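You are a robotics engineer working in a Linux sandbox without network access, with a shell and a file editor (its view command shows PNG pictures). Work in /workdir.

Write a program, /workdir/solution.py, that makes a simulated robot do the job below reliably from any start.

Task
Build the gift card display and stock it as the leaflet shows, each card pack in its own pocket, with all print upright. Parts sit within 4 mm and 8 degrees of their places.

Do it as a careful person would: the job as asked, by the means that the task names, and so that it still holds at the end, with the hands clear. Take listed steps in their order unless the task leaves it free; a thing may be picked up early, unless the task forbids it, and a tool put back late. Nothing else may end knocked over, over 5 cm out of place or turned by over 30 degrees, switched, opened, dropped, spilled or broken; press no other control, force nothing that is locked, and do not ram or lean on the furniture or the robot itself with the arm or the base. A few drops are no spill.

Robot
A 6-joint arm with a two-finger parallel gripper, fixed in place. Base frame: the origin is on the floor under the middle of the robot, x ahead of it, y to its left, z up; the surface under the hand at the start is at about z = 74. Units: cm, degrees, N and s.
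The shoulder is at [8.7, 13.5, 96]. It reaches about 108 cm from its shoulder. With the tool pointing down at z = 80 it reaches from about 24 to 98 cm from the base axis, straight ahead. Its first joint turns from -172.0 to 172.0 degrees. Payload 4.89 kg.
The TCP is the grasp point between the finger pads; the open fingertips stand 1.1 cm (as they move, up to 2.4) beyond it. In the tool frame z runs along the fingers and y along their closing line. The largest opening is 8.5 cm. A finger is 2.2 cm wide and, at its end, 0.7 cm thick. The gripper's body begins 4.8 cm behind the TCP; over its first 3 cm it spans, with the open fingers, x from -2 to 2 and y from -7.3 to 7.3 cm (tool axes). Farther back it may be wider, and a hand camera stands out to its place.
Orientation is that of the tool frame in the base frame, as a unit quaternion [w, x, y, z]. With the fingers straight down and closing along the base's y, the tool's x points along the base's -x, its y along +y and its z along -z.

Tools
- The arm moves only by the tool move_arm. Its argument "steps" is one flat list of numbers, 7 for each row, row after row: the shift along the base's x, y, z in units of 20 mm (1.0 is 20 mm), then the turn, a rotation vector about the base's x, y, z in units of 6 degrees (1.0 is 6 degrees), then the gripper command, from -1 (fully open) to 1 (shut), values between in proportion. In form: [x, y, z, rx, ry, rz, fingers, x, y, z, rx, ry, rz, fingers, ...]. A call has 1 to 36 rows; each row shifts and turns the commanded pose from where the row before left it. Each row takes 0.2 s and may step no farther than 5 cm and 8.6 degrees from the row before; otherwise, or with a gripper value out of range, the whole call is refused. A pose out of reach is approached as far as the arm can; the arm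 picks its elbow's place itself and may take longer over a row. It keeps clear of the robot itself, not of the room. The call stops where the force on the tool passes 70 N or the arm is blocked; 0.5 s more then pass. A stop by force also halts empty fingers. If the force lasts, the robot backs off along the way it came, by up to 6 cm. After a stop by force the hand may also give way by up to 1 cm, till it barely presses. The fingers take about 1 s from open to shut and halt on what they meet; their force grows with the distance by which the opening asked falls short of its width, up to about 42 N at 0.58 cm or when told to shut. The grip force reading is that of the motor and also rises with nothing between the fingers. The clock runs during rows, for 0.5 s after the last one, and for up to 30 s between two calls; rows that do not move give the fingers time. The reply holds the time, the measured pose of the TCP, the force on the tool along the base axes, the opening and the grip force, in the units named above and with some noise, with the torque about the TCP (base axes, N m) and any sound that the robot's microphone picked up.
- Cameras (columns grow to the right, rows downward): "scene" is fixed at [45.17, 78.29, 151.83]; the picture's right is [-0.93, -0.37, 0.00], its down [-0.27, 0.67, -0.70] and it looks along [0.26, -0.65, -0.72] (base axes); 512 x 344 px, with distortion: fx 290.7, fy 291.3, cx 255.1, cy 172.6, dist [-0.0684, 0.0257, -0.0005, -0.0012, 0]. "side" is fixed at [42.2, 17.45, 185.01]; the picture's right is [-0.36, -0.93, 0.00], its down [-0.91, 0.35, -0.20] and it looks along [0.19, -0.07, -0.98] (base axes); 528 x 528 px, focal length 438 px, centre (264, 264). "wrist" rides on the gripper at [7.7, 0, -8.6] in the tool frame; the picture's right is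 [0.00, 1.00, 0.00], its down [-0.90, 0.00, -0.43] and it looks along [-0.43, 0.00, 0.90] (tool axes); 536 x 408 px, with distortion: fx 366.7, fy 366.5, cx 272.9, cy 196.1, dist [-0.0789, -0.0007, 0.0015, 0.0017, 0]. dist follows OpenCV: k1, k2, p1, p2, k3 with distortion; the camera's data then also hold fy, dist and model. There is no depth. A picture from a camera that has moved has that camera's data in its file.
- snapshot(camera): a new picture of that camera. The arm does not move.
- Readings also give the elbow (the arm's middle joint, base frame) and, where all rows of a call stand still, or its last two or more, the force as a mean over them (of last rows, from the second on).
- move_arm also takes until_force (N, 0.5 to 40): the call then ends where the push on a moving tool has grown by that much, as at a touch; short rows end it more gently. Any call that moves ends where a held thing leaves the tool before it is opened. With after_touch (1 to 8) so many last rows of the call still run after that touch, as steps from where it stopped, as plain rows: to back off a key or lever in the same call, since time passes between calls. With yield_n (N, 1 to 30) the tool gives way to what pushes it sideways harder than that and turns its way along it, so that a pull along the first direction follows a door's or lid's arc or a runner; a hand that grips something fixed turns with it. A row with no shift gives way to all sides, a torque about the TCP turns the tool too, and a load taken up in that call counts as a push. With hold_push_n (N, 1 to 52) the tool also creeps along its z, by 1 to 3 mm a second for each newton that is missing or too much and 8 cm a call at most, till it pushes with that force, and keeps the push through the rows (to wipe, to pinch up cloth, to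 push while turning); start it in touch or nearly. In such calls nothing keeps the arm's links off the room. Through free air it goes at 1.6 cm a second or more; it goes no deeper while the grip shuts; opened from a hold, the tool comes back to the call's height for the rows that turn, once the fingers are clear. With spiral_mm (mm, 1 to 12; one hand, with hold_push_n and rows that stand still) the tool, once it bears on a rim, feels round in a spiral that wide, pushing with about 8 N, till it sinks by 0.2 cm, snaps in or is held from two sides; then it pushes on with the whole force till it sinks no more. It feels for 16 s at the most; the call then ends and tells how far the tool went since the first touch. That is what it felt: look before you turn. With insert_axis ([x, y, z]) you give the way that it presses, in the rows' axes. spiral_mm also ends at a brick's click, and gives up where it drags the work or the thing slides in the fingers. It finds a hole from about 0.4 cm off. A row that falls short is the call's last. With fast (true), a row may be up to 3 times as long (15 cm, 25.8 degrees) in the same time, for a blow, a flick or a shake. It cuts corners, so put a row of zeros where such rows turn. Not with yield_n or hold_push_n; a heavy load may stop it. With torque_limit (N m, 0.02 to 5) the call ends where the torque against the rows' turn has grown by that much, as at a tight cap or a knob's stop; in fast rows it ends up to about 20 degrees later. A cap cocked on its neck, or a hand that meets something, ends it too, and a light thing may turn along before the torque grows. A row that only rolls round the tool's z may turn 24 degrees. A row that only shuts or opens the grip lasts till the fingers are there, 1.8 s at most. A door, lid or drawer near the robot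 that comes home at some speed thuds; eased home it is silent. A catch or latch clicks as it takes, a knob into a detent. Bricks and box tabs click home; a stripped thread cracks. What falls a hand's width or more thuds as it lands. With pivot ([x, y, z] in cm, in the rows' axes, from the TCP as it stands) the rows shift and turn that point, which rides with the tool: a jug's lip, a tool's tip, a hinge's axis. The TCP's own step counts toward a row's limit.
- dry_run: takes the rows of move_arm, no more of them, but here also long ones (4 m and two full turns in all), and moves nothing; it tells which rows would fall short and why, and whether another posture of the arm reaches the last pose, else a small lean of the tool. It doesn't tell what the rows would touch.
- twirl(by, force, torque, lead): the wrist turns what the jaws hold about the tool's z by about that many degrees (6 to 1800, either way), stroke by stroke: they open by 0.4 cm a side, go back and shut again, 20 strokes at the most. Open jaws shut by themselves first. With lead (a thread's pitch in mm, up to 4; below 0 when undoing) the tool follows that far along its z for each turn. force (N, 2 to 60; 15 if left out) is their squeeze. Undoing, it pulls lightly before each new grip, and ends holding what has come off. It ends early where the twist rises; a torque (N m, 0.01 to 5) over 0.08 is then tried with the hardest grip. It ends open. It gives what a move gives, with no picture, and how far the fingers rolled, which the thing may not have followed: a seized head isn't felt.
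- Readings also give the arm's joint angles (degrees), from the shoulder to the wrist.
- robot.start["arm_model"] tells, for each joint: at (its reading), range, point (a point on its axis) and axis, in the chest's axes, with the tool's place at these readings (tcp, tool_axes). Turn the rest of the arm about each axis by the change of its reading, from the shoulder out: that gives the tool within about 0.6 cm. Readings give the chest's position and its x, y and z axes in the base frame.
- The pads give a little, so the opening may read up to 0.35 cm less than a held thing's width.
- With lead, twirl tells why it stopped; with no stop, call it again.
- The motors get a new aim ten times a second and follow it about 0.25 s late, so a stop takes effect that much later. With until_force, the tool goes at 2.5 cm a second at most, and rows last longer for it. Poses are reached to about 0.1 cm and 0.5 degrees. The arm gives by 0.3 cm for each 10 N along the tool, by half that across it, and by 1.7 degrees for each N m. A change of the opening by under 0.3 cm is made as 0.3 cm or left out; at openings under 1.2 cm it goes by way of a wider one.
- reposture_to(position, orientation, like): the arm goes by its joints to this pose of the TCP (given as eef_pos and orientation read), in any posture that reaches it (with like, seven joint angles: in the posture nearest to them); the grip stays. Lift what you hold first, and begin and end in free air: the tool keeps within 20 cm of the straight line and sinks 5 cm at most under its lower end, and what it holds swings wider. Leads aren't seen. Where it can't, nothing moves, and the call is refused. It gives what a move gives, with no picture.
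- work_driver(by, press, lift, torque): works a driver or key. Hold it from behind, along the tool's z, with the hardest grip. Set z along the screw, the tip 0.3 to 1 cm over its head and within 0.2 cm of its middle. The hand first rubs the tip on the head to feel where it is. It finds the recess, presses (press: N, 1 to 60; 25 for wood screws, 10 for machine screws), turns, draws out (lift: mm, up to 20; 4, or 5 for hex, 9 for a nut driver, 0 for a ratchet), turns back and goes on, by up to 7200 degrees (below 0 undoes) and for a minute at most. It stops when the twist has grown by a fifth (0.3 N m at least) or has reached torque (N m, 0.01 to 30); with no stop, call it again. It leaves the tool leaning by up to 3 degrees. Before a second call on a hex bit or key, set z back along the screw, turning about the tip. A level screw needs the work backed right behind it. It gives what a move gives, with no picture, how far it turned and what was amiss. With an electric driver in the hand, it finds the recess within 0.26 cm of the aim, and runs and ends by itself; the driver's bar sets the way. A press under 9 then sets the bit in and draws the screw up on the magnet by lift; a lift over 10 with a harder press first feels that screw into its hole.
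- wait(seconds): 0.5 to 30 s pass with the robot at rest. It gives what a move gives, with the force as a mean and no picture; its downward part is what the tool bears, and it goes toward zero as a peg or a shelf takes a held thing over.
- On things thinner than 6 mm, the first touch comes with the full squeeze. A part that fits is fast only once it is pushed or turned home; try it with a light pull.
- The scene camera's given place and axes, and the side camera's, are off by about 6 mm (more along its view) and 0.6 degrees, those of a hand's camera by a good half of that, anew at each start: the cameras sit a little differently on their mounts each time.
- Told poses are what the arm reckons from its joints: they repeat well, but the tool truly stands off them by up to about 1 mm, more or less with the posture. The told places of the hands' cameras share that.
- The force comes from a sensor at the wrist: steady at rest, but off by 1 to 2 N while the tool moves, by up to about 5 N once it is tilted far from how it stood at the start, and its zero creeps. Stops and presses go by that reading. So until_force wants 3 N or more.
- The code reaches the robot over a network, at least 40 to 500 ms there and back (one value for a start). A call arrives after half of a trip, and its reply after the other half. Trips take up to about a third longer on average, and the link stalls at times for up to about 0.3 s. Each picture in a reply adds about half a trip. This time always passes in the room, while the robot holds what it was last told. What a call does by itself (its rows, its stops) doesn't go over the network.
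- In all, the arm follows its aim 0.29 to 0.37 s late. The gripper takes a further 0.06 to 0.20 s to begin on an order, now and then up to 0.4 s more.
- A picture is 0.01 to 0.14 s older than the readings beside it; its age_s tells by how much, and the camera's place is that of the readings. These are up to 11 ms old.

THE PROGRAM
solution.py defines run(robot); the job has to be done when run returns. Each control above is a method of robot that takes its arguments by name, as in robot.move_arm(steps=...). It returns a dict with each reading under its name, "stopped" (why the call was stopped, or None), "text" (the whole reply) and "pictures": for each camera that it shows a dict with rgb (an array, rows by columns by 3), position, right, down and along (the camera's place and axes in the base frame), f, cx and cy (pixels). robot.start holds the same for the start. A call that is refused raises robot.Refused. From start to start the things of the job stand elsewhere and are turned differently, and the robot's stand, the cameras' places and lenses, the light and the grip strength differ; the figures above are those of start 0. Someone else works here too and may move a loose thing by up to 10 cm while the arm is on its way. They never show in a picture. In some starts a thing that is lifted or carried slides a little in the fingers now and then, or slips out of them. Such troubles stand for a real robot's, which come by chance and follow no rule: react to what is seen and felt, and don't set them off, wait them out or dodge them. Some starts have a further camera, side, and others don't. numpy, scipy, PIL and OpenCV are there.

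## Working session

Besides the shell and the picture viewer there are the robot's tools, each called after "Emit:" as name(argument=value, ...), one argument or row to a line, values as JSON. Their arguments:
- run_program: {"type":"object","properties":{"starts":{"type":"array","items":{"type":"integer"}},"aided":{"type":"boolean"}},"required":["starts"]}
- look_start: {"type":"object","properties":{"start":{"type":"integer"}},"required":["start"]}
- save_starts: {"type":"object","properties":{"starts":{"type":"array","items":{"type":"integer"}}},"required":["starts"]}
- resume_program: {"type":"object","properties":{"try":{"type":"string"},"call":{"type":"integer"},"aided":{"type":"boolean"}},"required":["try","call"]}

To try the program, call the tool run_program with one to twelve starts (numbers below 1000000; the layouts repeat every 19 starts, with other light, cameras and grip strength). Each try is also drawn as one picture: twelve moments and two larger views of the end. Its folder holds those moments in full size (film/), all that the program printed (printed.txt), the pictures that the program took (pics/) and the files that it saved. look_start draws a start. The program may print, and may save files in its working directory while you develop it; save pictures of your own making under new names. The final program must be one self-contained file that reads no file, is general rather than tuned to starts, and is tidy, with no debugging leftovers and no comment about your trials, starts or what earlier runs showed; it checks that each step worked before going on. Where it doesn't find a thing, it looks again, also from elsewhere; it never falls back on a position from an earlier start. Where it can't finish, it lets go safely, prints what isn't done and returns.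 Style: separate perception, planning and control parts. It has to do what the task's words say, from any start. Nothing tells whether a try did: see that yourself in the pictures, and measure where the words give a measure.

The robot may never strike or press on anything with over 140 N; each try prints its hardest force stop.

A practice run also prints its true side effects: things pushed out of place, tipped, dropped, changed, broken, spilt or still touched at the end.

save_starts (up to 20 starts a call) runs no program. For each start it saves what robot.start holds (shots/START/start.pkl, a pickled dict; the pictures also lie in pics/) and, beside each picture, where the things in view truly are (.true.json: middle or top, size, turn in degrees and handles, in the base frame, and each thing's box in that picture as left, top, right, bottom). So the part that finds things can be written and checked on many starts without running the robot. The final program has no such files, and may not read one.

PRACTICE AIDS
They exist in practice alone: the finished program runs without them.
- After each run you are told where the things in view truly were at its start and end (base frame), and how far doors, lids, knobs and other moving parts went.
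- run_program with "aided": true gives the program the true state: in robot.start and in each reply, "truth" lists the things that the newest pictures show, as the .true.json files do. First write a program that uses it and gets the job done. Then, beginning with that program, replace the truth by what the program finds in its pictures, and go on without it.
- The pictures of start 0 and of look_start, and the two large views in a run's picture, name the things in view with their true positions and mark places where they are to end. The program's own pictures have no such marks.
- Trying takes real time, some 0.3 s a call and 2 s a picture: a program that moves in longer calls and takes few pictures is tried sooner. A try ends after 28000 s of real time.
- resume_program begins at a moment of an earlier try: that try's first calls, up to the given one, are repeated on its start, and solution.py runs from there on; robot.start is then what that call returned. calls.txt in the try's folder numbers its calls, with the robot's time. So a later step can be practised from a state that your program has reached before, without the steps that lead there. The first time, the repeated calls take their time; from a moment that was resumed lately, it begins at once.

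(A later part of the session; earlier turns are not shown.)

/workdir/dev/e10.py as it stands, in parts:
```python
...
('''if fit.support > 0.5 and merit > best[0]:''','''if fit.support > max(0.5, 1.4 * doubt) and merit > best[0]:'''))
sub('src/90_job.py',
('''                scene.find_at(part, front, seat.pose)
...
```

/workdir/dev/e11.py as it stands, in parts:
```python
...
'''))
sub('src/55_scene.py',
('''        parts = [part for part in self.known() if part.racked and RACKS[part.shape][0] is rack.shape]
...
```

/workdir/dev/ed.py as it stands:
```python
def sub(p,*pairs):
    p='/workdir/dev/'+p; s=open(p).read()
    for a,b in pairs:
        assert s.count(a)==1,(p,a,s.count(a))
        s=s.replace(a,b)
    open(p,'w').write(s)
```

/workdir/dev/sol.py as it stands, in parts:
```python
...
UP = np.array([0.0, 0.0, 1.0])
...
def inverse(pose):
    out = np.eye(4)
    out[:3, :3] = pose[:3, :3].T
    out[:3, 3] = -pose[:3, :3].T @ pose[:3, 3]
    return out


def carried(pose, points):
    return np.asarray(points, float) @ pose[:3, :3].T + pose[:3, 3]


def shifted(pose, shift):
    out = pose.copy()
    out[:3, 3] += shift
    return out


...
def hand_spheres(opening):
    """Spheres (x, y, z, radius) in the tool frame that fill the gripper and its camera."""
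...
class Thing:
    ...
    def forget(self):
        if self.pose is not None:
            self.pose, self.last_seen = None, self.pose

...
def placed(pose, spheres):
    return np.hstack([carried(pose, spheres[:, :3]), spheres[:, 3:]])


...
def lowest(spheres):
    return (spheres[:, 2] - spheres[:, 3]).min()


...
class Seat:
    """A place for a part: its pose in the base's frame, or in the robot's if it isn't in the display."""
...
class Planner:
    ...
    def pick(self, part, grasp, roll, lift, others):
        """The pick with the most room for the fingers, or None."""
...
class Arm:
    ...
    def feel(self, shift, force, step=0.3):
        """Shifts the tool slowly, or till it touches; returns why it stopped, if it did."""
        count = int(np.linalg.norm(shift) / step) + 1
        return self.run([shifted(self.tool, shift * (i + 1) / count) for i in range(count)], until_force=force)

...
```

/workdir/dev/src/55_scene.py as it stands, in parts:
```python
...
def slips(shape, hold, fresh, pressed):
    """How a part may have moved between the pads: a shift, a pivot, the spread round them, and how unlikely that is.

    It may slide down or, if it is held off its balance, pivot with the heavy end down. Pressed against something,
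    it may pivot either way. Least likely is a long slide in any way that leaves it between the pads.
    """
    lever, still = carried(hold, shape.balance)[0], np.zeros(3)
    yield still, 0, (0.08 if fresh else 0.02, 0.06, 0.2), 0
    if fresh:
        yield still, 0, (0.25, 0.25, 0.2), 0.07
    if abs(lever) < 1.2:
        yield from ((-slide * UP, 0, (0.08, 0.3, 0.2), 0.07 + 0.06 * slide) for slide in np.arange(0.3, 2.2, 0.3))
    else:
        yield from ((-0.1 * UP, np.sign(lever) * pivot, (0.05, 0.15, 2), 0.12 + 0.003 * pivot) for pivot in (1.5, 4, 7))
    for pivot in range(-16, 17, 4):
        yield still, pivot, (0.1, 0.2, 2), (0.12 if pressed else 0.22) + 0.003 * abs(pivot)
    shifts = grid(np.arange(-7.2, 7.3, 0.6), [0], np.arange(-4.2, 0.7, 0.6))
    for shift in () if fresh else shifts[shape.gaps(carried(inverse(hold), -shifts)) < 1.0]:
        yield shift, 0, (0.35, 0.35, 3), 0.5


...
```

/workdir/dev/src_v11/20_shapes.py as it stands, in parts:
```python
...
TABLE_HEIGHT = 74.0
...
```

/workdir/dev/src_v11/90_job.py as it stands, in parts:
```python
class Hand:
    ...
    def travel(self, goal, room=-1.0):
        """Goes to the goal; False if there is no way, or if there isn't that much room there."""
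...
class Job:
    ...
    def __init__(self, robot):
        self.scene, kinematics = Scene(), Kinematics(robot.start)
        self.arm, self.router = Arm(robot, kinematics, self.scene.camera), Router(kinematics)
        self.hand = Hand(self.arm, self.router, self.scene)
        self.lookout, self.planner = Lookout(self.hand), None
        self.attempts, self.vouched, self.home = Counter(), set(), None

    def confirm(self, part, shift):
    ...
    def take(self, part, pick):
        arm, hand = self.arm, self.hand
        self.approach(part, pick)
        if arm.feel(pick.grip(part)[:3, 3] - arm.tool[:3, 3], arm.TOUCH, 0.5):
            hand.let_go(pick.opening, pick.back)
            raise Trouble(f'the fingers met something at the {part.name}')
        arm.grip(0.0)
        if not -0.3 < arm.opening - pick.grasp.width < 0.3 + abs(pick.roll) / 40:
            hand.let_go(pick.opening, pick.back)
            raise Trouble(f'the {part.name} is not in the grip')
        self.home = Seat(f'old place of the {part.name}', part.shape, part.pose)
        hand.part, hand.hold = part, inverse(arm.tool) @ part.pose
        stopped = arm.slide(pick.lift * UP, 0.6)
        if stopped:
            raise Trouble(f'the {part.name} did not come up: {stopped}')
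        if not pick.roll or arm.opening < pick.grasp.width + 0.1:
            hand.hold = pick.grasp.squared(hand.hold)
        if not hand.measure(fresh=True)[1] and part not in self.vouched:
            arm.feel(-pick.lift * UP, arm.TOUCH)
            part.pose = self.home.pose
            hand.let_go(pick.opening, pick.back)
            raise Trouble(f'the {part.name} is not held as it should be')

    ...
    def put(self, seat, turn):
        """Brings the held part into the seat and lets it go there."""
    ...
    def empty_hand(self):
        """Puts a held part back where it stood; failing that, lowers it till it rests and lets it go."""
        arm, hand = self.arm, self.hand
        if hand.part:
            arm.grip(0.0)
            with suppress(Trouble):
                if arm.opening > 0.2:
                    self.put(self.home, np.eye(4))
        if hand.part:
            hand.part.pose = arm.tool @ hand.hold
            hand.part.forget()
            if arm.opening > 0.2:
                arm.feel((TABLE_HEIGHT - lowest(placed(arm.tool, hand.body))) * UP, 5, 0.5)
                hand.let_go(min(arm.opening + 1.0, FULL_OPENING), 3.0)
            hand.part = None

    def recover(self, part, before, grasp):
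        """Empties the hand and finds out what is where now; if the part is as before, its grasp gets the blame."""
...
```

View /workdir/view/ends.png

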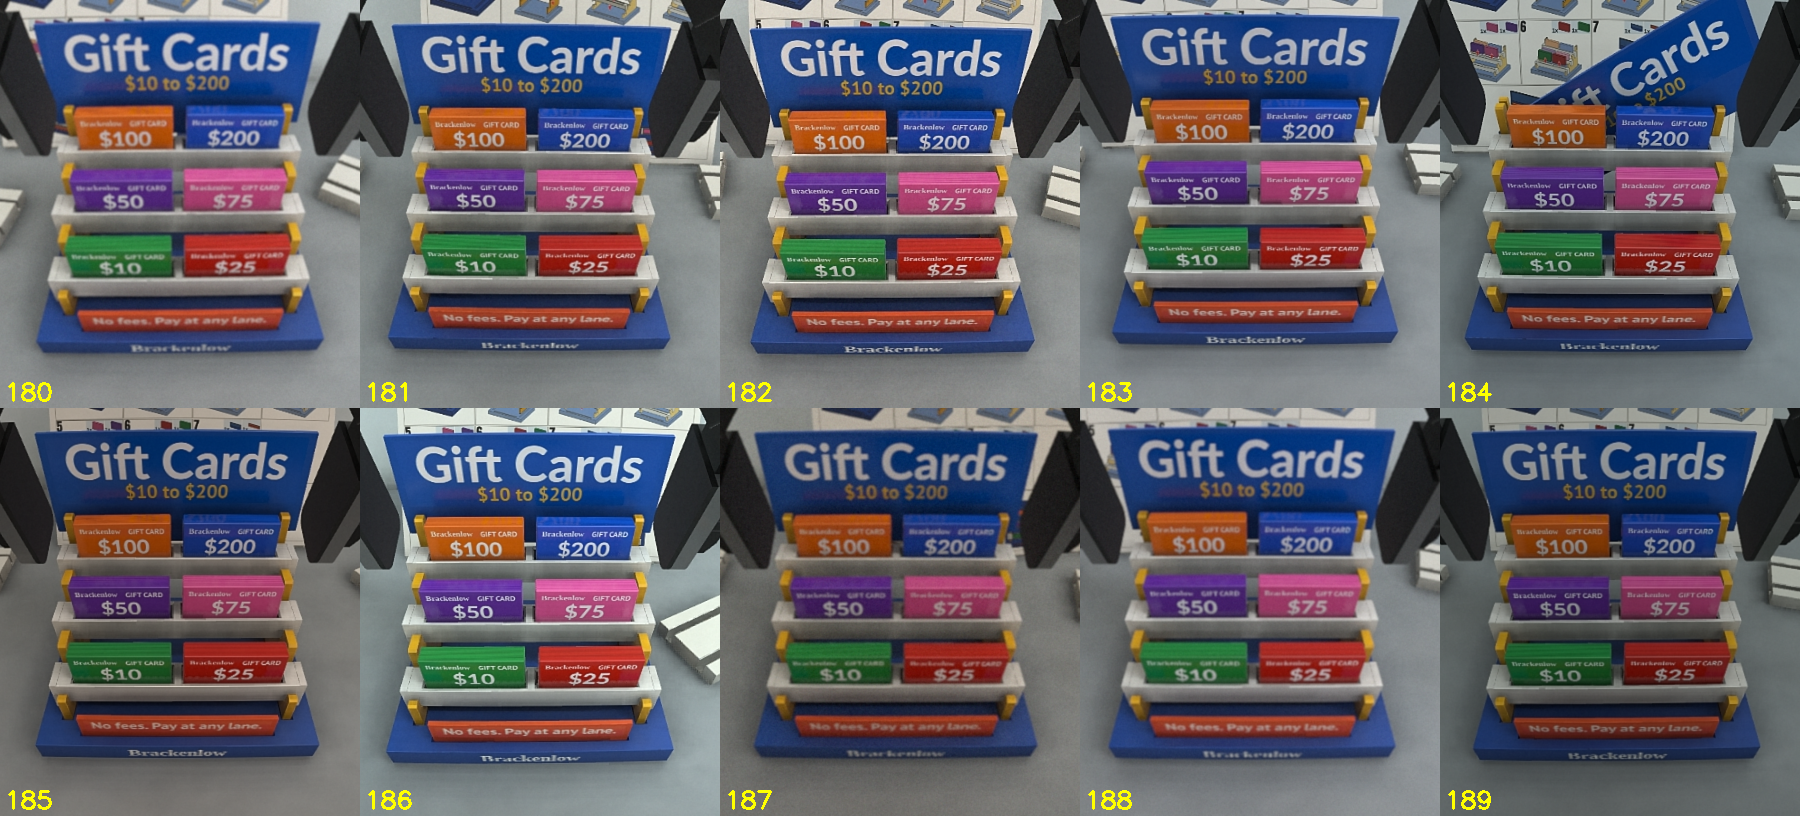

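```bash
cd /workdir/dev && cat > e60.py <<'EOF'
from ed import sub
sub('src/55_scene.py',
("""    It may slide down or, if it is held off its balance, pivot with the heavy end down. Pressed against something,
    it may pivot either way. Least likely is a long slide in any way that leaves it between the pads.
""","""    It may slide down and, if it is held off its balance, pivot with the heavy end down. Pressed against something,
    it may pivot either way. Least likely is a long slide in any way that leaves it between the pads.
"""),
("""    lever, still = carried(hold, shape.balance)[0], np.zeros(3)
""","""    lever, still = carried(hold, shape.balance)[0], np.zeros(3)
    heavy_end = np.sign(lever) * (abs(lever) >= 1.2)
"""),
("""    if abs(lever) < 1.2:
        yield from ((-slide * UP, 0, (0.08, 0.3, 0.2), 0.07 + 0.06 * slide) for slide in np.arange(0.3, 2.2, 0.3))
    else:
        yield from ((-0.1 * UP, np.sign(lever) * pivot, (0.05, 0.15, 2), 0.12 + 0.003 * pivot) for pivot in (1.5, 4, 7))
    for pivot in range(-16, 17, 4):
        yield still, pivot, (0.1, 0.2, 2), (0.12 if pressed else 0.22) + 0.003 * abs(pivot)
""","""    if heavy_end:
        yield from ((-0.1 * UP, heavy_end * pivot, (0.05, 0.15, 2), 0.12 + 0.003 * pivot) for pivot in (1.5, 4, 7))
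        yield from ((-0.55 * UP, heavy_end * pivot, (0.05, 0.25, 2), 0.13 + 0.003 * pivot) for pivot in (1.5, 4))
    else:
        yield from ((-slide * UP, 0, (0.08, 0.3, 0.2), 0.07 + 0.06 * slide) for slide in np.arange(0.3, 2.2, 0.3))
    if heavy_end and fresh:
        yield from ((-slide * UP, 0, (0.2, 0.3, 0.2), 0.1 + 0.06 * slide) for slide in np.arange(0.6, 2.2, 0.3))
    for pivot in range(-16, 17, 4):
        uphill = 0 if pressed else max(0, -heavy_end * pivot)
        yield still, pivot, (0.1, 0.2, 2), (0.12 if pressed else 0.22) + 0.003 * abs(pivot) + 0.01 * uphill
"""))
EOF
PYTHONPATH=. python e60.py && cat rl.py | head -30 && cat replay.py | head -60 && cat build.py
```

```text
from lib import *
import json,os
from PIL import Image
NM={'side':'stepped side','shelf':'card shelf','strip':'orange strip','header':'header sign','base':'display base','leaflet':'leaflet'}
def shape_of(n,pose=None): return {'side':SIDE,'shelf':SHELF,'strip':STRIP,'header':HEADER,'base':BASE,'leaflet':LEAFLET,'rack':SIDE_RACK}.get(n,PACK)
def colour_of(n): return {'side':'yellow','shelf':'white','strip':'coral','header':'blue','base':'blue','leaflet':'white','rack':'white'}.get(n,n.split()[0])
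def thing(n,p): return Thing(n,shape_of(n),colour_of(n),p)
def things(L):
    out=[thing(n,p) for n,p in L]
    for t in out:
        if t.name=='rack' and t.pose[1,3]>0: t.shape=SIGN_RACK
    return out
def tool(r):
    w,x,y,z=r['orientation']; return frame(r['eef_pos'],Rotation.from_quat([x,y,z,w]).as_rotvec(degrees=True))
class Run:
    def __init__(s,name):
        s.dir=f'/workdir/runs/{name}'; s.calls=[None]; s.fits=[]
        with open(s.dir+'/rec.pkl','rb') as f:
            while True:
                try: x=pickle.load(f)
                except Exception: break
                if x[0]=='start': s.start=x[1]
                elif x[0]=='call': s.calls.append(x[1:])
                else: s.fits.append(x[1:])
        s.cam=WristCamera()
        if s.fits: s.cam.error,s.cam.mount,s.cam.calibrated=s.fits[-1][5],s.fits[-1][6],True
    def reading(s,n): return next(c[2] for c in s.calls[n:0:-1] if c[0]!='snapshot')
    def pic(s,n):
        f=sorted(glob.glob(f'{s.dir}/pics/*_wrist.json'),key=lambda f:int(os.path.basename(f).split('_')[0]))[len(s.snaps(1,n))]
        d=json.load(open(f)); d['rgb']=np.array(Image.open(f[:-4]+'png').convert('RGB'))
from lib import *
import json,os
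from PIL import Image
class Replay:
    def __init__(s,name):
        s.D=f'/workdir/runs/{name}/pics'
        s.fs=sorted(glob.glob(s.D+'/*_wrist.json'),key=lambda f:int(os.path.basename(f).split('_')[0]))
        s.sc=sc=Scene(); P=[s.pic(f) for f in s.fs[1:14]]
        sc.sketch(P[:9]); assert calibrate(sc.camera,P,sc.base); sc.leaflet.pose=None; sc.find_missing(P)
        s.seats=assembly_order(sc.base,sc.read_plan(P)); s.used=[]
    def pic(s,f,opening=8.5):
        if isinstance(f,int): f=f'{s.D}/{f:03d}_wrist.json'
        d=json.load(open(f)); d['rgb']=np.array(Image.open(f[:-4]+'png').convert('RGB')); return Picture(d,s.sc.camera,opening)
    def seat(s,n):
        for seat in s.seats[:n]:
            p=next(p for p in s.sc.parts if seat.takes(p) and p not in s.used); s.used.append(p); p.pose=seat.pose; seat.part=p
import glob,sys
src=''.join(open(f).read() for f in sorted(glob.glob('/workdir/dev/src/*.py')))
src=src.rstrip('\n')+'\n'
for f in sys.argv[1:]: src+='\n\n'+open(f'/workdir/dev/{f}').read()
open('/workdir/solution.py','w').write(src)
print(len(src.splitlines()),'lines')
```

```bash
cd /workdir/dev && cat src/80_control.py && cat src/70_planner.py
```

```text
# ======================================================================================
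# Control: the arm
# ======================================================================================

class Trouble(Exception):
    """A step didn't go as planned."""


class Arm:
    """Moves the tool through poses, works the fingers and takes pictures."""

    MOST_ROWS, TOUCH = 36, 8

    def __init__(self, robot, kinematics, camera):
        self.robot, self.kinematics, self.camera = robot, kinematics, camera
        self.reading, self.asked = robot.start, FULL_OPENING

    @property
    def tool(self):
        w, x, y, z = self.reading['orientation']
        return frame(self.reading['eef_pos'], Rotation.from_quat([x, y, z, w]).as_rotvec(degrees=True))

    @property
    def opening(self):
        return float(self.reading['width'])

    @property
    def load(self):
        """The force on the tool (N) and the torque about the TCP (N cm), as two rows."""
        return np.array([self.reading['ft_force'], self.reading['ft_torque']], float) * [[1], [100]]

    def run(self, poses, **options):
        """Goes through the poses, a row for each; returns why it stopped, if it did."""
        fingers = float(np.clip(1 - 2 * self.asked / FULL_OPENING, -1, 1))
        for first in range(0, len(poses), self.MOST_ROWS):
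            aim, rows = self.tool, []
            for pose in poses[first:first + self.MOST_ROWS]:
                shift, turn = pose[:3, 3] - aim[:3, 3], turn_of(pose @ inverse(aim))
                excess = max(1.0, np.linalg.norm(shift) / 4.9, np.linalg.norm(turn) / 8.5)
                rows += [*(shift / excess / 2), *(turn / excess / 6), fingers]
                aim = frame(aim[:3, 3] + shift / excess, turn_of(frame(turn=turn / excess) @ aim))
            try:
                self.reading = self.robot.move_arm(steps=[float(value) for value in rows], **options)
            except self.robot.Refused as refusal:
                return f'refused: {refusal}'
            miss = offset(aim, self.tool)
            if self.reading['stopped'] or np.linalg.norm(miss[:3]) > 1.0 or np.linalg.norm(miss[3:]) > 3:
                return self.reading['stopped'] or 'fell short'
        return None

    def eased(self, start, end, shift, turn):
        """Poses from start to end that speed up and slow down gently."""
        span = self.kinematics.span(start, end, shift, turn)
        if span < 0.005:
            return []
        count = int(np.ceil(span + 2)) if span > 0.5 else 2
        speeds = np.minimum(np.minimum(np.arange(count), np.arange(count)[::-1]) + 1, 3.0)
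        return self.kinematics.between(start, end, np.cumsum(speeds) / speeds.sum())

    def follow(self, waypoints, shift=4.0, turn=8.0):
        """Goes straight from waypoint to waypoint; returns why it stopped, if it did."""
        poses, start = [], self.tool
        for waypoint in waypoints:
            leg = self.eased(start, waypoint, shift, turn)
            if poses and len(poses) + len(leg) >= self.MOST_ROWS:
                stopped, poses = self.run(poses), []
                if stopped:
                    return stopped
            poses, start = poses + leg, waypoint
        return self.run(poses + [start])

    def slide(self, shift, step=1.0):
        """Shifts the tool without turning it; returns why it stopped, if it did."""
        return self.follow([shifted(self.tool, shift)], step)

    def feel(self, shift, force, step=0.3):
        """Shifts the tool slowly, or till it touches; returns why it stopped, if it did."""
        count = int(np.linalg.norm(shift) / step) + 1
        return self.run([shifted(self.tool, shift * (i + 1) / count) for i in range(count)], until_force=force)

    def creep(self, goal):
        """Goes straight to the goal, or till the tool touches; returns why it stopped, if it did."""
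        return self.run(self.eased(self.tool, goal, 0.5, 2.0) + [goal], until_force=self.TOUCH)

    def rub(self, goal):
        """Goes straight to the goal while it presses lightly along the tool; returns why it stopped, if it did."""
        return self.run(self.eased(self.tool, goal, 1.1, 6.0) + [goal], hold_push_n=6)

    def align(self, hold, goal):
        """Brings a frame that rides with the tool to the goal, first in turn and then in place, or till it touches.

        A little of each miss is left, as that much is the arm's own scatter.
        """
        for attempt in range(5):
            now = self.tool @ hold
            miss = goal[:3, 3] - now[:3, 3]
            if attempt < 3 and np.abs(turn_of(goal @ inverse(now))).max() > 0.33:
                stopped = self.creep(goal @ inverse(hold))
            elif np.linalg.norm(miss[:2]) > 0.05 or abs(miss[2]) > 0.15:
                stopped = self.feel(miss - np.clip(0.35 * miss, -0.035, 0.035), self.TOUCH, 0.5)
            else:
                break
            if stopped:
                return stopped
        return None

    def grip(self, opening):
        self.asked = opening
        return self.run([self.tool] * 2)

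    def picture(self):
        picture = Picture(self.robot.snapshot(camera='wrist')['pictures']['wrist'], self.camera, self.opening)
        self.camera.note_mount(inverse(self.tool) @ picture.told)
        return picture


# ======================================================================================
# Planning: seats, grasps and transfers
# ======================================================================================

@dataclass(eq=False)
class Seat:
    """A place for a part: its pose in the base's frame, or in the robot's if it isn't in the display."""
    name: str
    shape: Shape
    local: np.ndarray
    base: Thing = None
    supports: list = field(default_factory=list)
    colour: str = None
    part: Thing = None
    detour: float = 0.0

    def takes(self, part):
        return part.shape is self.shape and self.colour in (None, part.colour)

    @property
    def ready(self):
        return not self.part and all(support.part for support in self.supports)

    @property
    def turns(self):
        """The ways round in which a part may sit here."""
        return [np.eye(4), HALF_TURN] if self.base and self.shape in (SHELF, PACK) else [np.eye(4)]

    @property
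    def pose(self):
        """Where the seat is, going by how the parts that carry it truly stand."""
        nominal, drifts = self.base.pose @ self.local if self.base else self.local, []
        for support in self.supports:
            if support.part:
                ideal = self.base.pose @ support.local
                touch = np.clip(carried(inverse(ideal), nominal[:3, 3]), support.shape.low, support.shape.high)
                drifts.append(carried(support.part.pose, touch) - carried(ideal, touch))
        return shifted(nominal, np.mean(drifts, axis=0) * (1, 1, 0)) if drifts else nominal

    def turn_of(self, part):
        """The way round in which the part stands here; None if it isn't well in its place."""
        for turn in self.turns if self.takes(part) and part.pose is not None else ():
            centre = frame(self.shape.middle)
            miss = offset(self.pose @ centre, part.pose @ turn @ centre)
            if np.linalg.norm(miss[:3]) < 0.35 and np.linalg.norm(miss[3:]) < 5:
                return turn
        return None


def assembly_order(base, plan):
    """The seats in the leaflet's order."""
    names = {-1: 'left', 1: 'right'}
    sides = [Seat(f'{names[way]} side', SIDE, frame((way * SIDE_X, SIDE_Y, SLOT_FLOOR), 90 * UP), base)
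             for way in names]
    shelves = [Seat(f'shelf {row + 1}', SHELF, frame((0, SIDE_Y + x, SLOT_FLOOR + floor - SHELF_LIP)), base, sides)
               for row, (x, floor) in enumerate(NOTCHES)]
    packs = [Seat(f'{plan[row, way]} pack', PACK, shelves[row].local @ frame((way * POCKET_X, 0, POCKET_FLOOR)),
                  base, [shelves[row]], plan[row, way]) for row in (2, 1, 0) for way in names]
    header = Seat('header', HEADER, frame((0, SIDE_Y + FORK_X, SLOT_FLOOR + FORK_FLOOR - HEADER_TAB)), base, sides)
    return [*sides, *shelves, *packs, header, Seat('strip', STRIP, frame((0, STRIP_Y, SLOT_FLOOR)), base)]


@dataclass(eq=False)
class Grasp:
    """The frame of the fingertips in a part's own frame, and the width that they close on."""
    tips: np.ndarray
    width: float
    cost: float

    def tool(self, pose, roll=0.0):
        """The tool's pose on a part at this pose; a roll leans it out of the plane of the pads."""
        return pose @ self.tips @ frame((0, 0, -0.5), (roll, 0, 0)) @ frame((0, 0, 0.5 - fingertip(self.width)))

    @property
    def hold(self):
        return inverse(self.tool(np.eye(4)))

    def squared(self, hold):
        """A part's pose in the tool once the pads have drawn it into their plane."""
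        step = offset(np.eye(4), hold @ inverse(self.hold)) * (1, 0, 1, 0, 1, 0)
        return frame(step[:3], step[3:]) @ self.hold


def face_grasps(shape):
    """Grasps on the two broad faces. The camera is on the side of the near end; pitch leans the hand that way."""
    half, top = shape.size[0] / 2, shape.size[2]
    if shape is SIDE:
        spots = [(way, x, z, pitch, cost + (way > 0) * 0.5) for way in (-1, 1)
                 for pitch in (0, 15, 30, 45, 60, -15, -30)
                 for x, z, cost in ((1.65, 7.9, 0), (6.4, 11.9, 1.5), (-3.15, 5.2, 2))]
    elif shape is SHELF:
        spots = [(way, x, 1.2, pitch, abs(x) / 4) for way in (-1, 1) for x in (0, -3, 3, -6, 6)
                 for pitch in (0, 15, 30, -15, -30, -45)]
    elif shape is PACK:
        spots = [(way, way * x, top - 1.6, pitch, abs(x) / 2) for way in (-1, 1) for x in (0, 2.6, -2.6)
                 for pitch in (0, 15, 30, 45, 60, -15, -30, -45)]
    else:
        depth = 3.0 if shape is HEADER else 0.9
        ends = (6.5, 0), (6, 15), (5, 30), (4, 45), (3.5, 60), (3.2, 72), (7, -15), (7, -30), (9, -45), (3, 0)
        spots = [(way, way * (half - end), top - depth - max(pitch, 0) / 80, pitch, 3 * (end == 3))
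                 for way in (-1, 1) for end, pitch in ends]
    return [Grasp(frame((x, 0, z), (0, way * pitch, 0)) @ frame(turn=(way > 0) * 180 * UP) @ POINTING_DOWN,
                  shape.size[1], cost) for way, x, z, pitch, cost in spots]


def edge_grasps(shape):
    """Grasps across a part that lies on either face, with the hand leaning to the end that is to come up."""
    x_axis, y_axis, _ = np.eye(3)
    if shape is SIDE:
        spots = [((4.185, 0, 8.6), 7.13, UP, 0.0), ((6.585, 0, 11.6), 2.33, UP, 0.5)]
    else:
        low, high = SHELF_LIP * (shape is SHELF), shape.size[2]
        spots = [((way * share * shape.size[0], 0, (low + high) / 2), high - low, way * x_axis, 4 * abs(share))
                 for way in (-1, 1) for share in (0, 0.15, 0.3, -0.15)]
    thin, found = shape.size[1] < 1, []
    for (spot, width, end, cost), face, lean, way in itertools.product(spots, (-1, 1), (45, 30, 18, 60, 0), (-1, 1)):
        sine, cosine = np.sin(np.radians(lean)), np.cos(np.radians(lean))
        along, closing = -(cosine * face * y_axis + sine * end), way * face * np.cross(y_axis, end)
        tips = frame(spot + face * y_axis * ((0.05 if thin else 0.25) + 1.1 * sine - shape.size[1] / 2))
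        tips[:3, :3] = np.column_stack([np.cross(closing, along), closing, along])
        found.append(Grasp(tips, width, 2 + cost + 0.5 * (way < 0) + (lean / 10 if thin else abs(lean - 40) / 30)))
    return found


@lru_cache(maxsize=None)
def grasps(shape):
    found = face_grasps(shape)
    if shape in (PACK, SHELF, STRIP):
        over = frame((0, 0, SHELF_LIP * (shape is SHELF))) @ flips(shape)[2]
        found += [replace(grasp, tips=over @ grasp.tips, cost=grasp.cost + 1) for grasp in found]
    return found if shape is HEADER else found + edge_grasps(shape)


@dataclass
class Pick:
    """How to take a part: the fingers come in with this opening, from this far back along the tool.

    Before that the hand stands off by a further shift to look.
    """
    grasp: Grasp
    roll: float
    opening: float
    back: float
    lift: float
    stand_off: np.ndarray = None

    def grip(self, part):
        return self.grasp.tool(part.pose, self.roll)

    def entry(self, part):
        return self.grip(part) @ frame((0, 0, -self.back))


@dataclass
class Drop:
    """How to set a part down: from the hover height to the release height, both over its place."""
    hover: float
    release: float
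    opening: float
    back: float
    in_slot: bool


@dataclass
class Transfer:
    part: Thing
    pick: Pick
    seat: Seat
    turn: np.ndarray


@dataclass
class Drag:
    """A lying part is to slide over the table by a shift, under fingertips that press on it."""
    part: Thing
    pick: Pick
    shift: np.ndarray


class Planner:
    """Chooses grasps that are in reach and keep clear of things, where a part is taken and where it goes."""

    ROOM, ARRIVAL, MOST_TILT, HIGHEST_RELEASE, SPARE = 0.22, 2.2, 91, 1.65, 3.0

    def __init__(self, router, things):
        """Takes the things as they are first found: what lies between them is surely table."""
        self.router, self.kinematics = router, router.kinematics
        points = np.vstack([carried(thing.pose, thing.shape.skin) for thing in things])[:, :2]
        self.table = np.array([points.min(0), points.max(0)])
        self.slots = {thing: thing.pose for thing in things if thing.racked}
        self.failures = Counter()

    def reaches(self, *tools):
        return self.kinematics.reaches(*tools, spare=self.SPARE)

    def way_out(self, tool, opening, part, others):
        """How far the open hand backs off to be clear of the part, and its least room on that way."""
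        hand = hand_spheres(round(opening, 1))
        back = next((back for back in np.arange(1.0, 20, 0.5)
                     if clearance(placed(tool @ frame((0, 0, -back)), hand_spheres(0.0)), [part]) > 0.8), 20.0)
        tools = [tool @ frame((0, 0, -step)) for step in np.linspace(0, back, 5)]
        if clearance(np.vstack([placed(step, hand) for step in tools]), [part]) < 0.1:
            return back, -1.0
        return back, self.router.room(tools, hand, others)

    @staticmethod
    def hover_height(shape, pose, others):
        """The height over its place from which a part comes between the things round it."""
        height = 7.0
        while height > 0.95:
            spare = clearance(skin_spheres(shape, shifted(pose, height * UP)), others) - 0.45
            if spare < 0:
                return height + 0.1
            height -= max(0.1, spare - spare % 0.1)
        return 1.0

    def stand_off(self, entry, opening, things):
        """The shift from the entry to a pose with room for the open hand and a free way in; None if there is none."""
        inward = unit((self.kinematics.origin - entry[:3, 3]) * (1, 1, 0))
        for pull, back, rise in itertools.product((0, 2, 5), (4, 7, 10, 14), (0, 3, 6)):
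            shift = pull * inward - back * entry[:3, 2] + rise * UP
            stand = shifted(entry, shift)
            if (self.reaches(stand) and self.router.room([stand], hand_spheres(FULL_OPENING), things) > 1.5
                    and self.router.room_along(stand, entry, hand_spheres(round(opening, 1)), things) > self.ROOM):
                return shift
        return None

    def pick(self, part, grasp, roll, lift, others):
        """The pick with the most room for the fingers, or None."""
        grip, options = grasp.tool(part.pose, roll), []
        if not self.reaches(grip, shifted(grip, lift * UP)):
            return None
        for slack in (2.0, 1.4, 0.9):
            opening = min(FULL_OPENING, grasp.width + slack + abs(roll) / 25)
            back, room = self.way_out(grip, opening, part, others)
            options.append((min(room, slack / 2), Pick(grasp, roll, opening, back, lift)))
        room, pick = max(options, key=lambda option: option[0])
        if room > self.ROOM:
            pick.stand_off = self.stand_off(pick.entry(part), pick.opening, [part, *others])
        return None if pick.stand_off is None else pick

    def drop(self, part, hold, width, pose, others, spare=0.0):
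        """The deepest release of a part, held at this pose in the tool, that the hand has room for; or None."""
        tool = pose @ inverse(hold)
        if not self.kinematics.reaches(tool, spare=spare):
            return None
        hover = self.hover_height(part.shape, pose, others)
        if not self.kinematics.reaches(shifted(tool, (hover + self.ARRIVAL + 0.8) * UP), spare=spare):
            return None
        in_slot = [(release, 0.7, self.ROOM - 0.07 * release) for release in np.arange(0, self.HIGHEST_RELEASE, 0.1)]
        for release, slack, need in in_slot if hover > 2 else ((0, 1.6, 0.8), (0, 0.7, self.ROOM)):
            opening = float(np.clip(width + slack, 1.3, FULL_OPENING))
            there = replace(part, pose=shifted(pose, release * UP))
            back, room = self.way_out(shifted(tool, release * UP), opening, there, others)
            if room > need:
                return Drop(hover, release, opening, back, hover > 2)
        return None

    def strain(self, tool):
        """What it costs to tilt the tool and to wind the wrist that far."""
        tilt = angle_between(tool[:3, 2], -UP)
        if tilt > self.MOST_TILT:
            return np.inf
        return tilt / 30 + max(0.0, tilt - 62) / 8 + abs(self.kinematics.attitude(tool)[3]) / 400

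    def ending(self, part, grasp, seats, others):
        """The cheapest of the seats for a part in this grasp, as (cost, seat, turn)."""
        goals = [(seat.detour + self.strain(grasp.tool(seat.pose @ turn)), seat, turn)
                 for seat in seats for turn in seat.turns]
        best = np.inf, None, None
        for cost, seat, turn in sorted(goals, key=lambda goal: goal[0]):
            drop = cost < best[0] and self.drop(part, grasp.hold, grasp.width, seat.pose @ turn, others, self.SPARE)
            if drop and cost + drop.release < best[0]:
                best = cost + drop.release, seat, turn
        return best

    def transfer(self, part, seats, others):
        """The best way to take the part and put it in one of the seats; None if there is none."""
        lift = self.hover_height(part.shape, part.pose, others)
        rolls = (0, 2, -2, 4, -4, 6, -6) if lift > 1.5 else (0, 6, -6, 11, -11, 16, -16, 22, -22)
        strains = [(grasp.cost + self.strain(grasp.tool(part.pose)) + 2 * self.failures[part, grasp], grasp)
                   for grasp in grasps(part.shape)]
        choices = [(cost + abs(roll) * 2 / rolls[1], grasp, roll) for cost, grasp in strains for roll in rolls]
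        endings, best = {}, (np.inf, None)
        for cost, grasp, roll in sorted(choices, key=lambda choice: choice[0]):
            if cost >= best[0]:
                break
            hopeful = grasp not in endings or cost + endings[grasp][0] < best[0]
            pick = hopeful and self.pick(part, grasp, roll, lift + 0.3, others)
            if pick:
                extra, seat, turn = endings[grasp] = endings.get(grasp) or self.ending(part, grasp, seats, others)
                if cost + extra < best[0]:
                    best = cost + extra, Transfer(part, pick, seat, turn)
        return best[1]

    def free_spots(self, part, others):
        """A few roomy spots on the table, at a handy distance from the robot."""
        margin = part.shape.size[0] / 2
        spots = grid(*(np.arange(low + margin, high - margin, 3) for low, high in self.table.T), [TABLE_HEIGHT])
        spots = spots[np.abs(np.linalg.norm((spots - self.kinematics.origin)[:, :2], axis=1) - 60) < 13]
        rooms = np.array([clearance(np.array([[*spot + 2 * UP, 0]]), others, 22.0) for spot in spots])
        merits, chosen = rooms - 0.08 * np.linalg.norm(spots - part.middle, axis=1), []
        for _ in range(3):
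            chosen.append(spots[merits.argmax()])
            merits[np.linalg.norm(spots - chosen[-1], axis=1) < 8] = -np.inf
        return chosen

    def stopovers(self, part, seat, others):
        """Places where a part can be put for a new grasp: upright if it can be, else on its end, else flat.

        Thin parts stand only in slots: the strip goes on its end into its seat, and from there into its rack.
        """
        upright, on_end = part.pose[2, 2] > 0.9, abs(part.pose[2, 0]) > 0.9
        ends = [] if upright or on_end else [(0, 90, 0), (0, -90, 0)]
        if part.shape in RACKS:
            turns = (np.eye(4), HALF_TURN) if part.shape is STRIP else ()
            if on_end and part in self.slots:
                return [Seat('rack', STRIP, self.slots[part] @ turn) for turn in turns]
            return [Seat('slot of the strip', STRIP, seat.local @ turn @ STRIP.rest(tilt), seat.base)
                    for turn in turns for tilt in ends]
        tilts = [(0, 0, 0), *ends, (90, 0, 0), (-90, 0, 0)][:1 if upright else None]
        return [Seat('free spot', part.shape, frame(spot, yaw * UP) @ part.shape.rest(tilt),
                     detour=rank + 20 * bool(tilt[1]) + 40 * bool(tilt[0]))
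                for rank, spot in enumerate(self.free_spots(part, others))
                for yaw in range(0, 360, 45) for tilt in tilts]

    def handiness(self, part, others):
        """How easy the part is to get at: the room round it, less its distance from where the arm works best."""
        reach = np.linalg.norm((part.middle - self.kinematics.origin)[:2])
        return clearance(skin_spheres(part.shape, part.pose), others, 15.0) - max(0.0, abs(reach - 56) - 6) / 3

    def presses(self, part, others):
        """The ways to set both fingertips on top of a lying part, astride its balance."""
        balance = carried(part.pose, part.shape.balance)
        top = balance + 20 * (1 - entries(balance + 20 * UP, [balance], part)[0]) * UP
        for turn in (90, -90) if top[2] < TABLE_HEIGHT + 4.5 else ():
            tips = frame(top, (heading_of(part.level[:3, 0]) + turn) * UP) @ POINTING_DOWN
            pick = Pick(Grasp(inverse(part.pose) @ tips, 5.0, 0.0), roll=0.0, opening=5.0, back=2.5, lift=0.0)
            pick.stand_off = self.stand_off(pick.entry(part), pick.opening, [part, *others])
            if pick.stand_off is not None:
                yield pick

    def drag(self, part, others):
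        """The straight slide that makes a lying part the handiest; None if none gains much."""
        need = np.clip(clearance(skin_spheres(part.shape, part.pose), others) - 0.1, -0.1, 0.5)
        best = self.handiness(part, others) + 2, None
        for pick, turn in itertools.product(self.presses(part, others), range(0, 360, 15)):
            for distance in np.arange(1.5, 34, 1.5):
                shift = distance * (part.level @ frame(turn=turn * UP))[:3, 0]
                moved = replace(part, pose=shifted(part.pose, shift))
                if (clearance(skin_spheres(part.shape, moved.pose), others) < need
                        or self.router.room([pick.grip(moved)], hand_spheres(pick.opening), others) < self.ROOM):
                    break
                merit = self.handiness(moved, others) - 0.05 * distance
                if merit > best[0] and (np.clip(moved.middle[:2], *self.table) == moved.middle[:2]).all():
                    best = merit, Drag(part, pick, shift)
        return best[1]

    def plan(self, seat, loose, things):
        """The next step toward filling the seat, or None.

        A part goes there directly, else to a stopover, else it is dragged into the open;
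        failing all that, a part that hems it in is moved away.
        """
        parts = sorted(filter(seat.takes, loose), key=lambda part: np.linalg.norm(part.middle - self.kinematics.origin))
        gaps = {other: clearance(skin_spheres(other.shape, other.pose), parts, 9.0) for other in loose
                if other not in parts and other.shape not in RACKS}
        neighbours = sorted((other for other in gaps if gaps[other] < 9.0), key=gaps.get)

        def direct(part, others):
            return self.transfer(part, [seat], others)

        def aside(part, others):
            return self.transfer(part, self.stopovers(part, seat, others), others)

        options = [*itertools.product((direct, aside, self.drag), parts), *itertools.product([aside], neighbours)]
        steps = (way(part, [thing for thing in things if thing is not part]) for way, part in options)
        return next(filter(None, steps), None)
```

```bash
cd /workdir/dev && cat > e61.py <<'EOF'
from ed import sub
sub('src/90_job.py',
("""        self.attempts, self.vouched, self.home = Counter(), set(), None
""","""        self.attempts, self.vouched = Counter(), set()
        self.home, self.lifted = None, None
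"""),
("""        self.home = Seat(f'old place of the {part.name}', part.shape, part.pose)
        hand.part, hand.hold = part, inverse(arm.tool) @ part.pose
""","""        self.home = Seat(f'old place of the {part.name}', part.shape, part.pose)
        self.lifted = shifted(arm.tool, pick.lift * UP)
        hand.part, hand.hold = part, inverse(arm.tool) @ part.pose
"""),
("""        \"\"\"Puts a held part back where it stood; failing that, lowers it till it rests and lets it go.\"\"\"
""","""        \"\"\"Puts a held part back where it stood; failing that, lowers it where it was gripped till it rests.\"\"\"
"""),
("""                    self.put(self.home, np.eye(4))
        if hand.part:
            hand.part.pose = arm.tool @ hand.hold
            hand.part.forget()
            if arm.opening > 0.2:
                arm.feel((TABLE_HEIGHT - lowest(placed(arm.tool, hand.body))) * UP, 5, 0.5)
""","""                    self.put(self.home, np.eye(4))
        if hand.part and arm.opening > 0.2:
            with suppress(Trouble):
                any(hand.travel(shifted(self.lifted, rise * UP)) for rise in (2, 5, 8))
        if hand.part:
            hand.part.pose = arm.tool @ hand.hold
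            hand.part.forget()
            if arm.opening > 0.2:
                arm.feel((TABLE_HEIGHT - lowest(placed(arm.tool, hand_spheres(round(arm.opening, 1))))) * UP, 5, 0.5)
"""))
EOF
PYTHONPATH=. python e61.py && head -20 lib.py && cat src/20_shapes.py | sed -n 1,164p
```

```text
import glob,sys,types,pickle,numpy as np,cv2
src=''.join(open(f).read() for f in sorted(glob.glob('/workdir/dev/src/*.py')))
open('/workdir/dev/sol.py','w').write(src)
from sol import *
import sol
np.set_printoptions(precision=3,suppress=True,linewidth=170)
def from_truth(t):
    return frame((t['centre'][0],t['centre'][1],t['foot_top_z'][0]),(0,0,t['yaw']))
def draw(pic,things,others=(),sc=2,flip=True):
    im=np.clip(pic.rgb[...,::-1]*(0.6+0.4*pic.free()[...,None])+60*(1-pic.free()[...,None]),0,255).astype(np.uint8)
    im=cv2.resize(im,None,fx=sc,fy=sc,interpolation=cv2.INTER_CUBIC)
    for th in things:
        s=EdgeSight(pic,th,[o for o in others if o is not th],4,th.pose)
        if not len(s.pixels): continue
        m,c=s.nearest_edges(1.5)
        for p,mm,cc,w in zip(s.pixels,m,c,s.weights):
            col=(0,255,0) if abs(mm)<1 and cc>2.5 else (0,0,255)
            if w<0.1: col=(255,128,0)
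            cv2.circle(im,tuple(int(round(v)) for v in ((p+0.5)*sc-0.5)*8),10,col,-1,cv2.LINE_AA,3)
    return np.ascontiguousarray(im[::-1,::-1]) if flip else im
# ======================================================================================
# The kit: shapes of the parts and their seats in the display
# ======================================================================================

def box(x, y, z):
    return [(x[0], y[0], z[0]), (x[1], y[1], z[1])]


def loop(corners):
    return list(zip(corners, corners[1:] + corners[:1]))


def level_rim(x, y, z):
    return loop([(x[0], y[0], z), (x[1], y[0], z), (x[1], y[1], z), (x[0], y[1], z)])


def slab_edges(outline, thickness):
    """The edges of an outline in x and z that is drawn out along y."""
    front, back = ([(x, side * thickness / 2, z) for x, z in outline] for side in (-1, 1))
    return loop(front) + loop(back) + list(zip(front, back))


def oblong(length, height):
    return [(-length / 2, 0), (length / 2, 0), (length / 2, height), (-length / 2, height)]


def mirrored(half):
    return half + [(-x, z) for x, z in reversed(half)]


class Shape:
    """A rigid part: boxes that fill it, and points along the edges that a camera can see."""

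    def __init__(self, boxes, edges, spacing=0.45):
        self.boxes = np.array(boxes, float)
        self.low, self.high = self.boxes[:, 0].min(0), self.boxes[:, 1].max(0)
        self.middle = (self.low + self.high) / 2
        self.size = self.high - self.low
        self.balance = np.average(self.boxes.mean(1), axis=0, weights=np.ptp(self.boxes, axis=1).prod(1))
        points, directions, numbers = [], [], []
        for number, (start, end) in enumerate(np.array(edges, float)):
            length = np.linalg.norm(end - start)
            if length > 0.35:
                count = max(3, round(length / spacing))
                points += [start + (end - start) * (i + 1) / (count + 1) for i in range(count)]
                directions += [(end - start) / length] * count
                numbers += [number] * count
        self.points, self.directions = np.array(points), np.array(directions)
        self.edge_numbers = np.array(numbers)
        self.skin = np.vstack([self.points[::2], np.array(edges, float)[:, 0]])
        self.core = self.middle + grid(np.linspace(-0.4, 0.4, 9), [0], (-0.35, -0.1, 0.15, 0.35)) * self.size

    def gaps(self, points):
        """The distance of each point from the part, below zero inside it."""
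        beyond = np.maximum(self.boxes[:, 0] - points[:, None], points[:, None] - self.boxes[:, 1])
        return (np.linalg.norm(np.maximum(beyond, 0), axis=2) + np.minimum(beyond.max(2), 0)).min(1)

    def spans(self, points):
        """Which points lie in the box round the part."""
        return (np.abs(points - self.middle) < self.size / 2).all(1)

    def rest(self, tilt):
        """The pose with this tilt that stands centred on the origin."""
        pose = frame(turn=tilt)
        return shifted(pose, np.abs(pose[2, :3]) @ self.size / 2 * UP - carried(pose, self.middle))


TABLE_HEIGHT = 74.0
BASE_TOP = 2.6
SLOT_FLOOR = 0.7
SIDE_X, SIDE_Y, STRIP_Y = 10.1, 0.8, -8.4
NOTCHES = [(-5.55, 3.3), (-0.75, 6.5), (4.05, 9.7)]
FORK_X, FORK_FLOOR = 6.75, 12.7
SHELF_LIP, POCKET_X, POCKET_FLOOR = 0.8, 4.82, 1.2
HEADER_TAB = 1.2
RACK_FLOOR = 0.5
LEAFLET_REST = frame((0, 0, 0.45), (-30, 0, 0))
PLAN_MIDDLE, PLAN_SCALE = (10.08, 4.43), 0.354


def base_shape():
    slots = [((x - 0.42, x + 0.42), (SIDE_Y - 7.79, SIDE_Y + 7.79)) for x in (-SIDE_X, SIDE_X)]
    slots.append(((-8.55, 8.55), (STRIP_Y - 0.22, STRIP_Y + 0.22)))
    edges = slab_edges(oblong(25.0, BASE_TOP), 19.4)
    for x, y in slots:
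        edges += level_rim(x, y, BASE_TOP - 0.15)
    low, top = (0, BASE_TOP), BASE_TOP - 0.15
    boxes = [box((-12.5, 12.5), (-9.7, 9.7), (0, top)),
             box((-12.5, -10.67), (-9.7, 9.7), low), box((10.67, 12.5), (-9.7, 9.7), low),
             box((-9.53, 9.53), (-8.03, 9.7), low), box((-12.5, 12.5), (8.7, 9.7), low),
             box((-12.5, 12.5), (-9.7, -8.77), low)]
    return Shape(boxes, edges, spacing=0.8)


def side_shape():
    columns = [(-7.75, NOTCHES[0][1] + 1.4)]
    for (x, floor), riser in zip(NOTCHES, (NOTCHES[1][1] + 1.4, NOTCHES[2][1] + 1.4, 14.9)):
        columns += [(x - 1.37, floor), (x + 1.37, riser)]
    columns += [(FORK_X - 0.26, FORK_FLOOR), (FORK_X + 0.26, 14.9), (7.75, 0)]
    outline, boxes = [(-7.75, 0)], []
    for number, ((left, top), (right, _)) in enumerate(zip(columns, columns[1:])):
        boxes.append(box((left, right), (-0.4, 0.4), (0, top)))
        if number % 2:
            outline += [(left, top), (right, top)]
        else:
            outline += [(left, top - 0.2), (left + 0.2, top), (right - 0.2, top), (right, top - 0.2)]
    return Shape(boxes, slab_edges(outline + [(7.75, 0)], 0.8))


def shelf_shape():
    edges = slab_edges(mirrored([(10.6, SHELF_LIP), (10.6, 0.3), (10.9, 0), (11.2, 0), (11.2, 3.2)]), 2.6)
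    length, width = (-11.2, 11.2), (-1.3, 1.3)
    boxes = [box(length, width, (SHELF_LIP, POCKET_FLOOR))]
    for flare, top in ((0.0, 3.05), (0.15, 3.2)):
        half_length, half_width, walls = 4.38 + flare, 0.88 + flare, (SHELF_LIP, top)
        boxes.append(box((half_length - POCKET_X, POCKET_X - half_length), width, walls))
        for side in (-1, 1):
            pocket = (side * POCKET_X - half_length, side * POCKET_X + half_length), (-half_width, half_width)
            edges += level_rim(*pocket, top if flare else POCKET_FLOOR)
            edges += [] if flare else level_rim(*pocket, top)[1::2]
            boxes += [box(sorted((side * (POCKET_X + half_length), side * 11.2)), width, walls),
                      box(length, sorted((side * half_width, side * 1.3)), walls)]
    boxes += [box(sorted((side * 10.6, side * 11.2)), width, (0, SHELF_LIP)) for side in (-1, 1)]
    return Shape(boxes, edges)


def plain_shape(length, thickness, height, spacing=0.45):
    boxes = [box((-length / 2, length / 2), (-thickness / 2, thickness / 2), (0, height))]
    return Shape(boxes, slab_edges(oblong(length, height), thickness), spacing)


def pack_shape():
    """Its edges are rounded, so they show a little inside its box."""
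    outline = [(x, z + 0.02) for x, z in oblong(8.55, 5.36)]
    return Shape([box((-4.3, 4.3), (-0.8, 0.8), (0, 5.4))], slab_edges(outline, 1.57))


def header_shape():
    outline = mirrored([(9.4, 0), (9.6, 0.2), (9.6, HEADER_TAB), (11.7, HEADER_TAB), (11.7, 10.6)])
    boxes = [box((-11.7, 11.7), (-0.2, 0.2), (HEADER_TAB, 10.6)), box((-9.6, 9.6), (-0.2, 0.2), (0, 10.6))]
    return Shape(boxes, slab_edges(outline, 0.4), spacing=0.6)


def leaflet_shape():
    plan = [(PLAN_MIDDLE[0] + x * PLAN_SCALE, -0.15, PLAN_MIDDLE[1] + y * PLAN_SCALE)
            for x, y in ((-12.5, -9.7), (12.5, -9.7), (12.5, 9.7), (-12.5, 9.7))]
    sheet = [(x, -0.15, z) for x, z in oblong(42.0, 29.7)]
    return Shape([box((-21, 21), (-0.15, 0.15), (0, 29.7))], loop(sheet) + loop(plan), spacing=1.0)


BASE, SIDE, SHELF, HEADER = base_shape(), side_shape(), shelf_shape(), header_shape()
PACK, STRIP = pack_shape(), plain_shape(17.0, 0.4, 4.6)
SIDE_RACK, SIGN_RACK = plain_shape(12.0, 9.0, 2.0), plain_shape(14.0, 8.5, 2.0)
LEAFLET = leaflet_shape()
PRINTED = PACK, STRIP, HEADER
RACKS = {SIDE: (SIDE_RACK, 2.5), HEADER: (SIGN_RACK, 2.1), STRIP: (SIGN_RACK, 2.1)}


def flips(shape):
    """The half turns that lay a shape's box onto itself, beginning with none."""
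    turns = [(0, 0, 0), (0, 0, 180), (0, 180, 0), (180, 0, 0)]
    return [frame(shape.middle, turn) @ frame(-shape.middle) for turn in turns]
```

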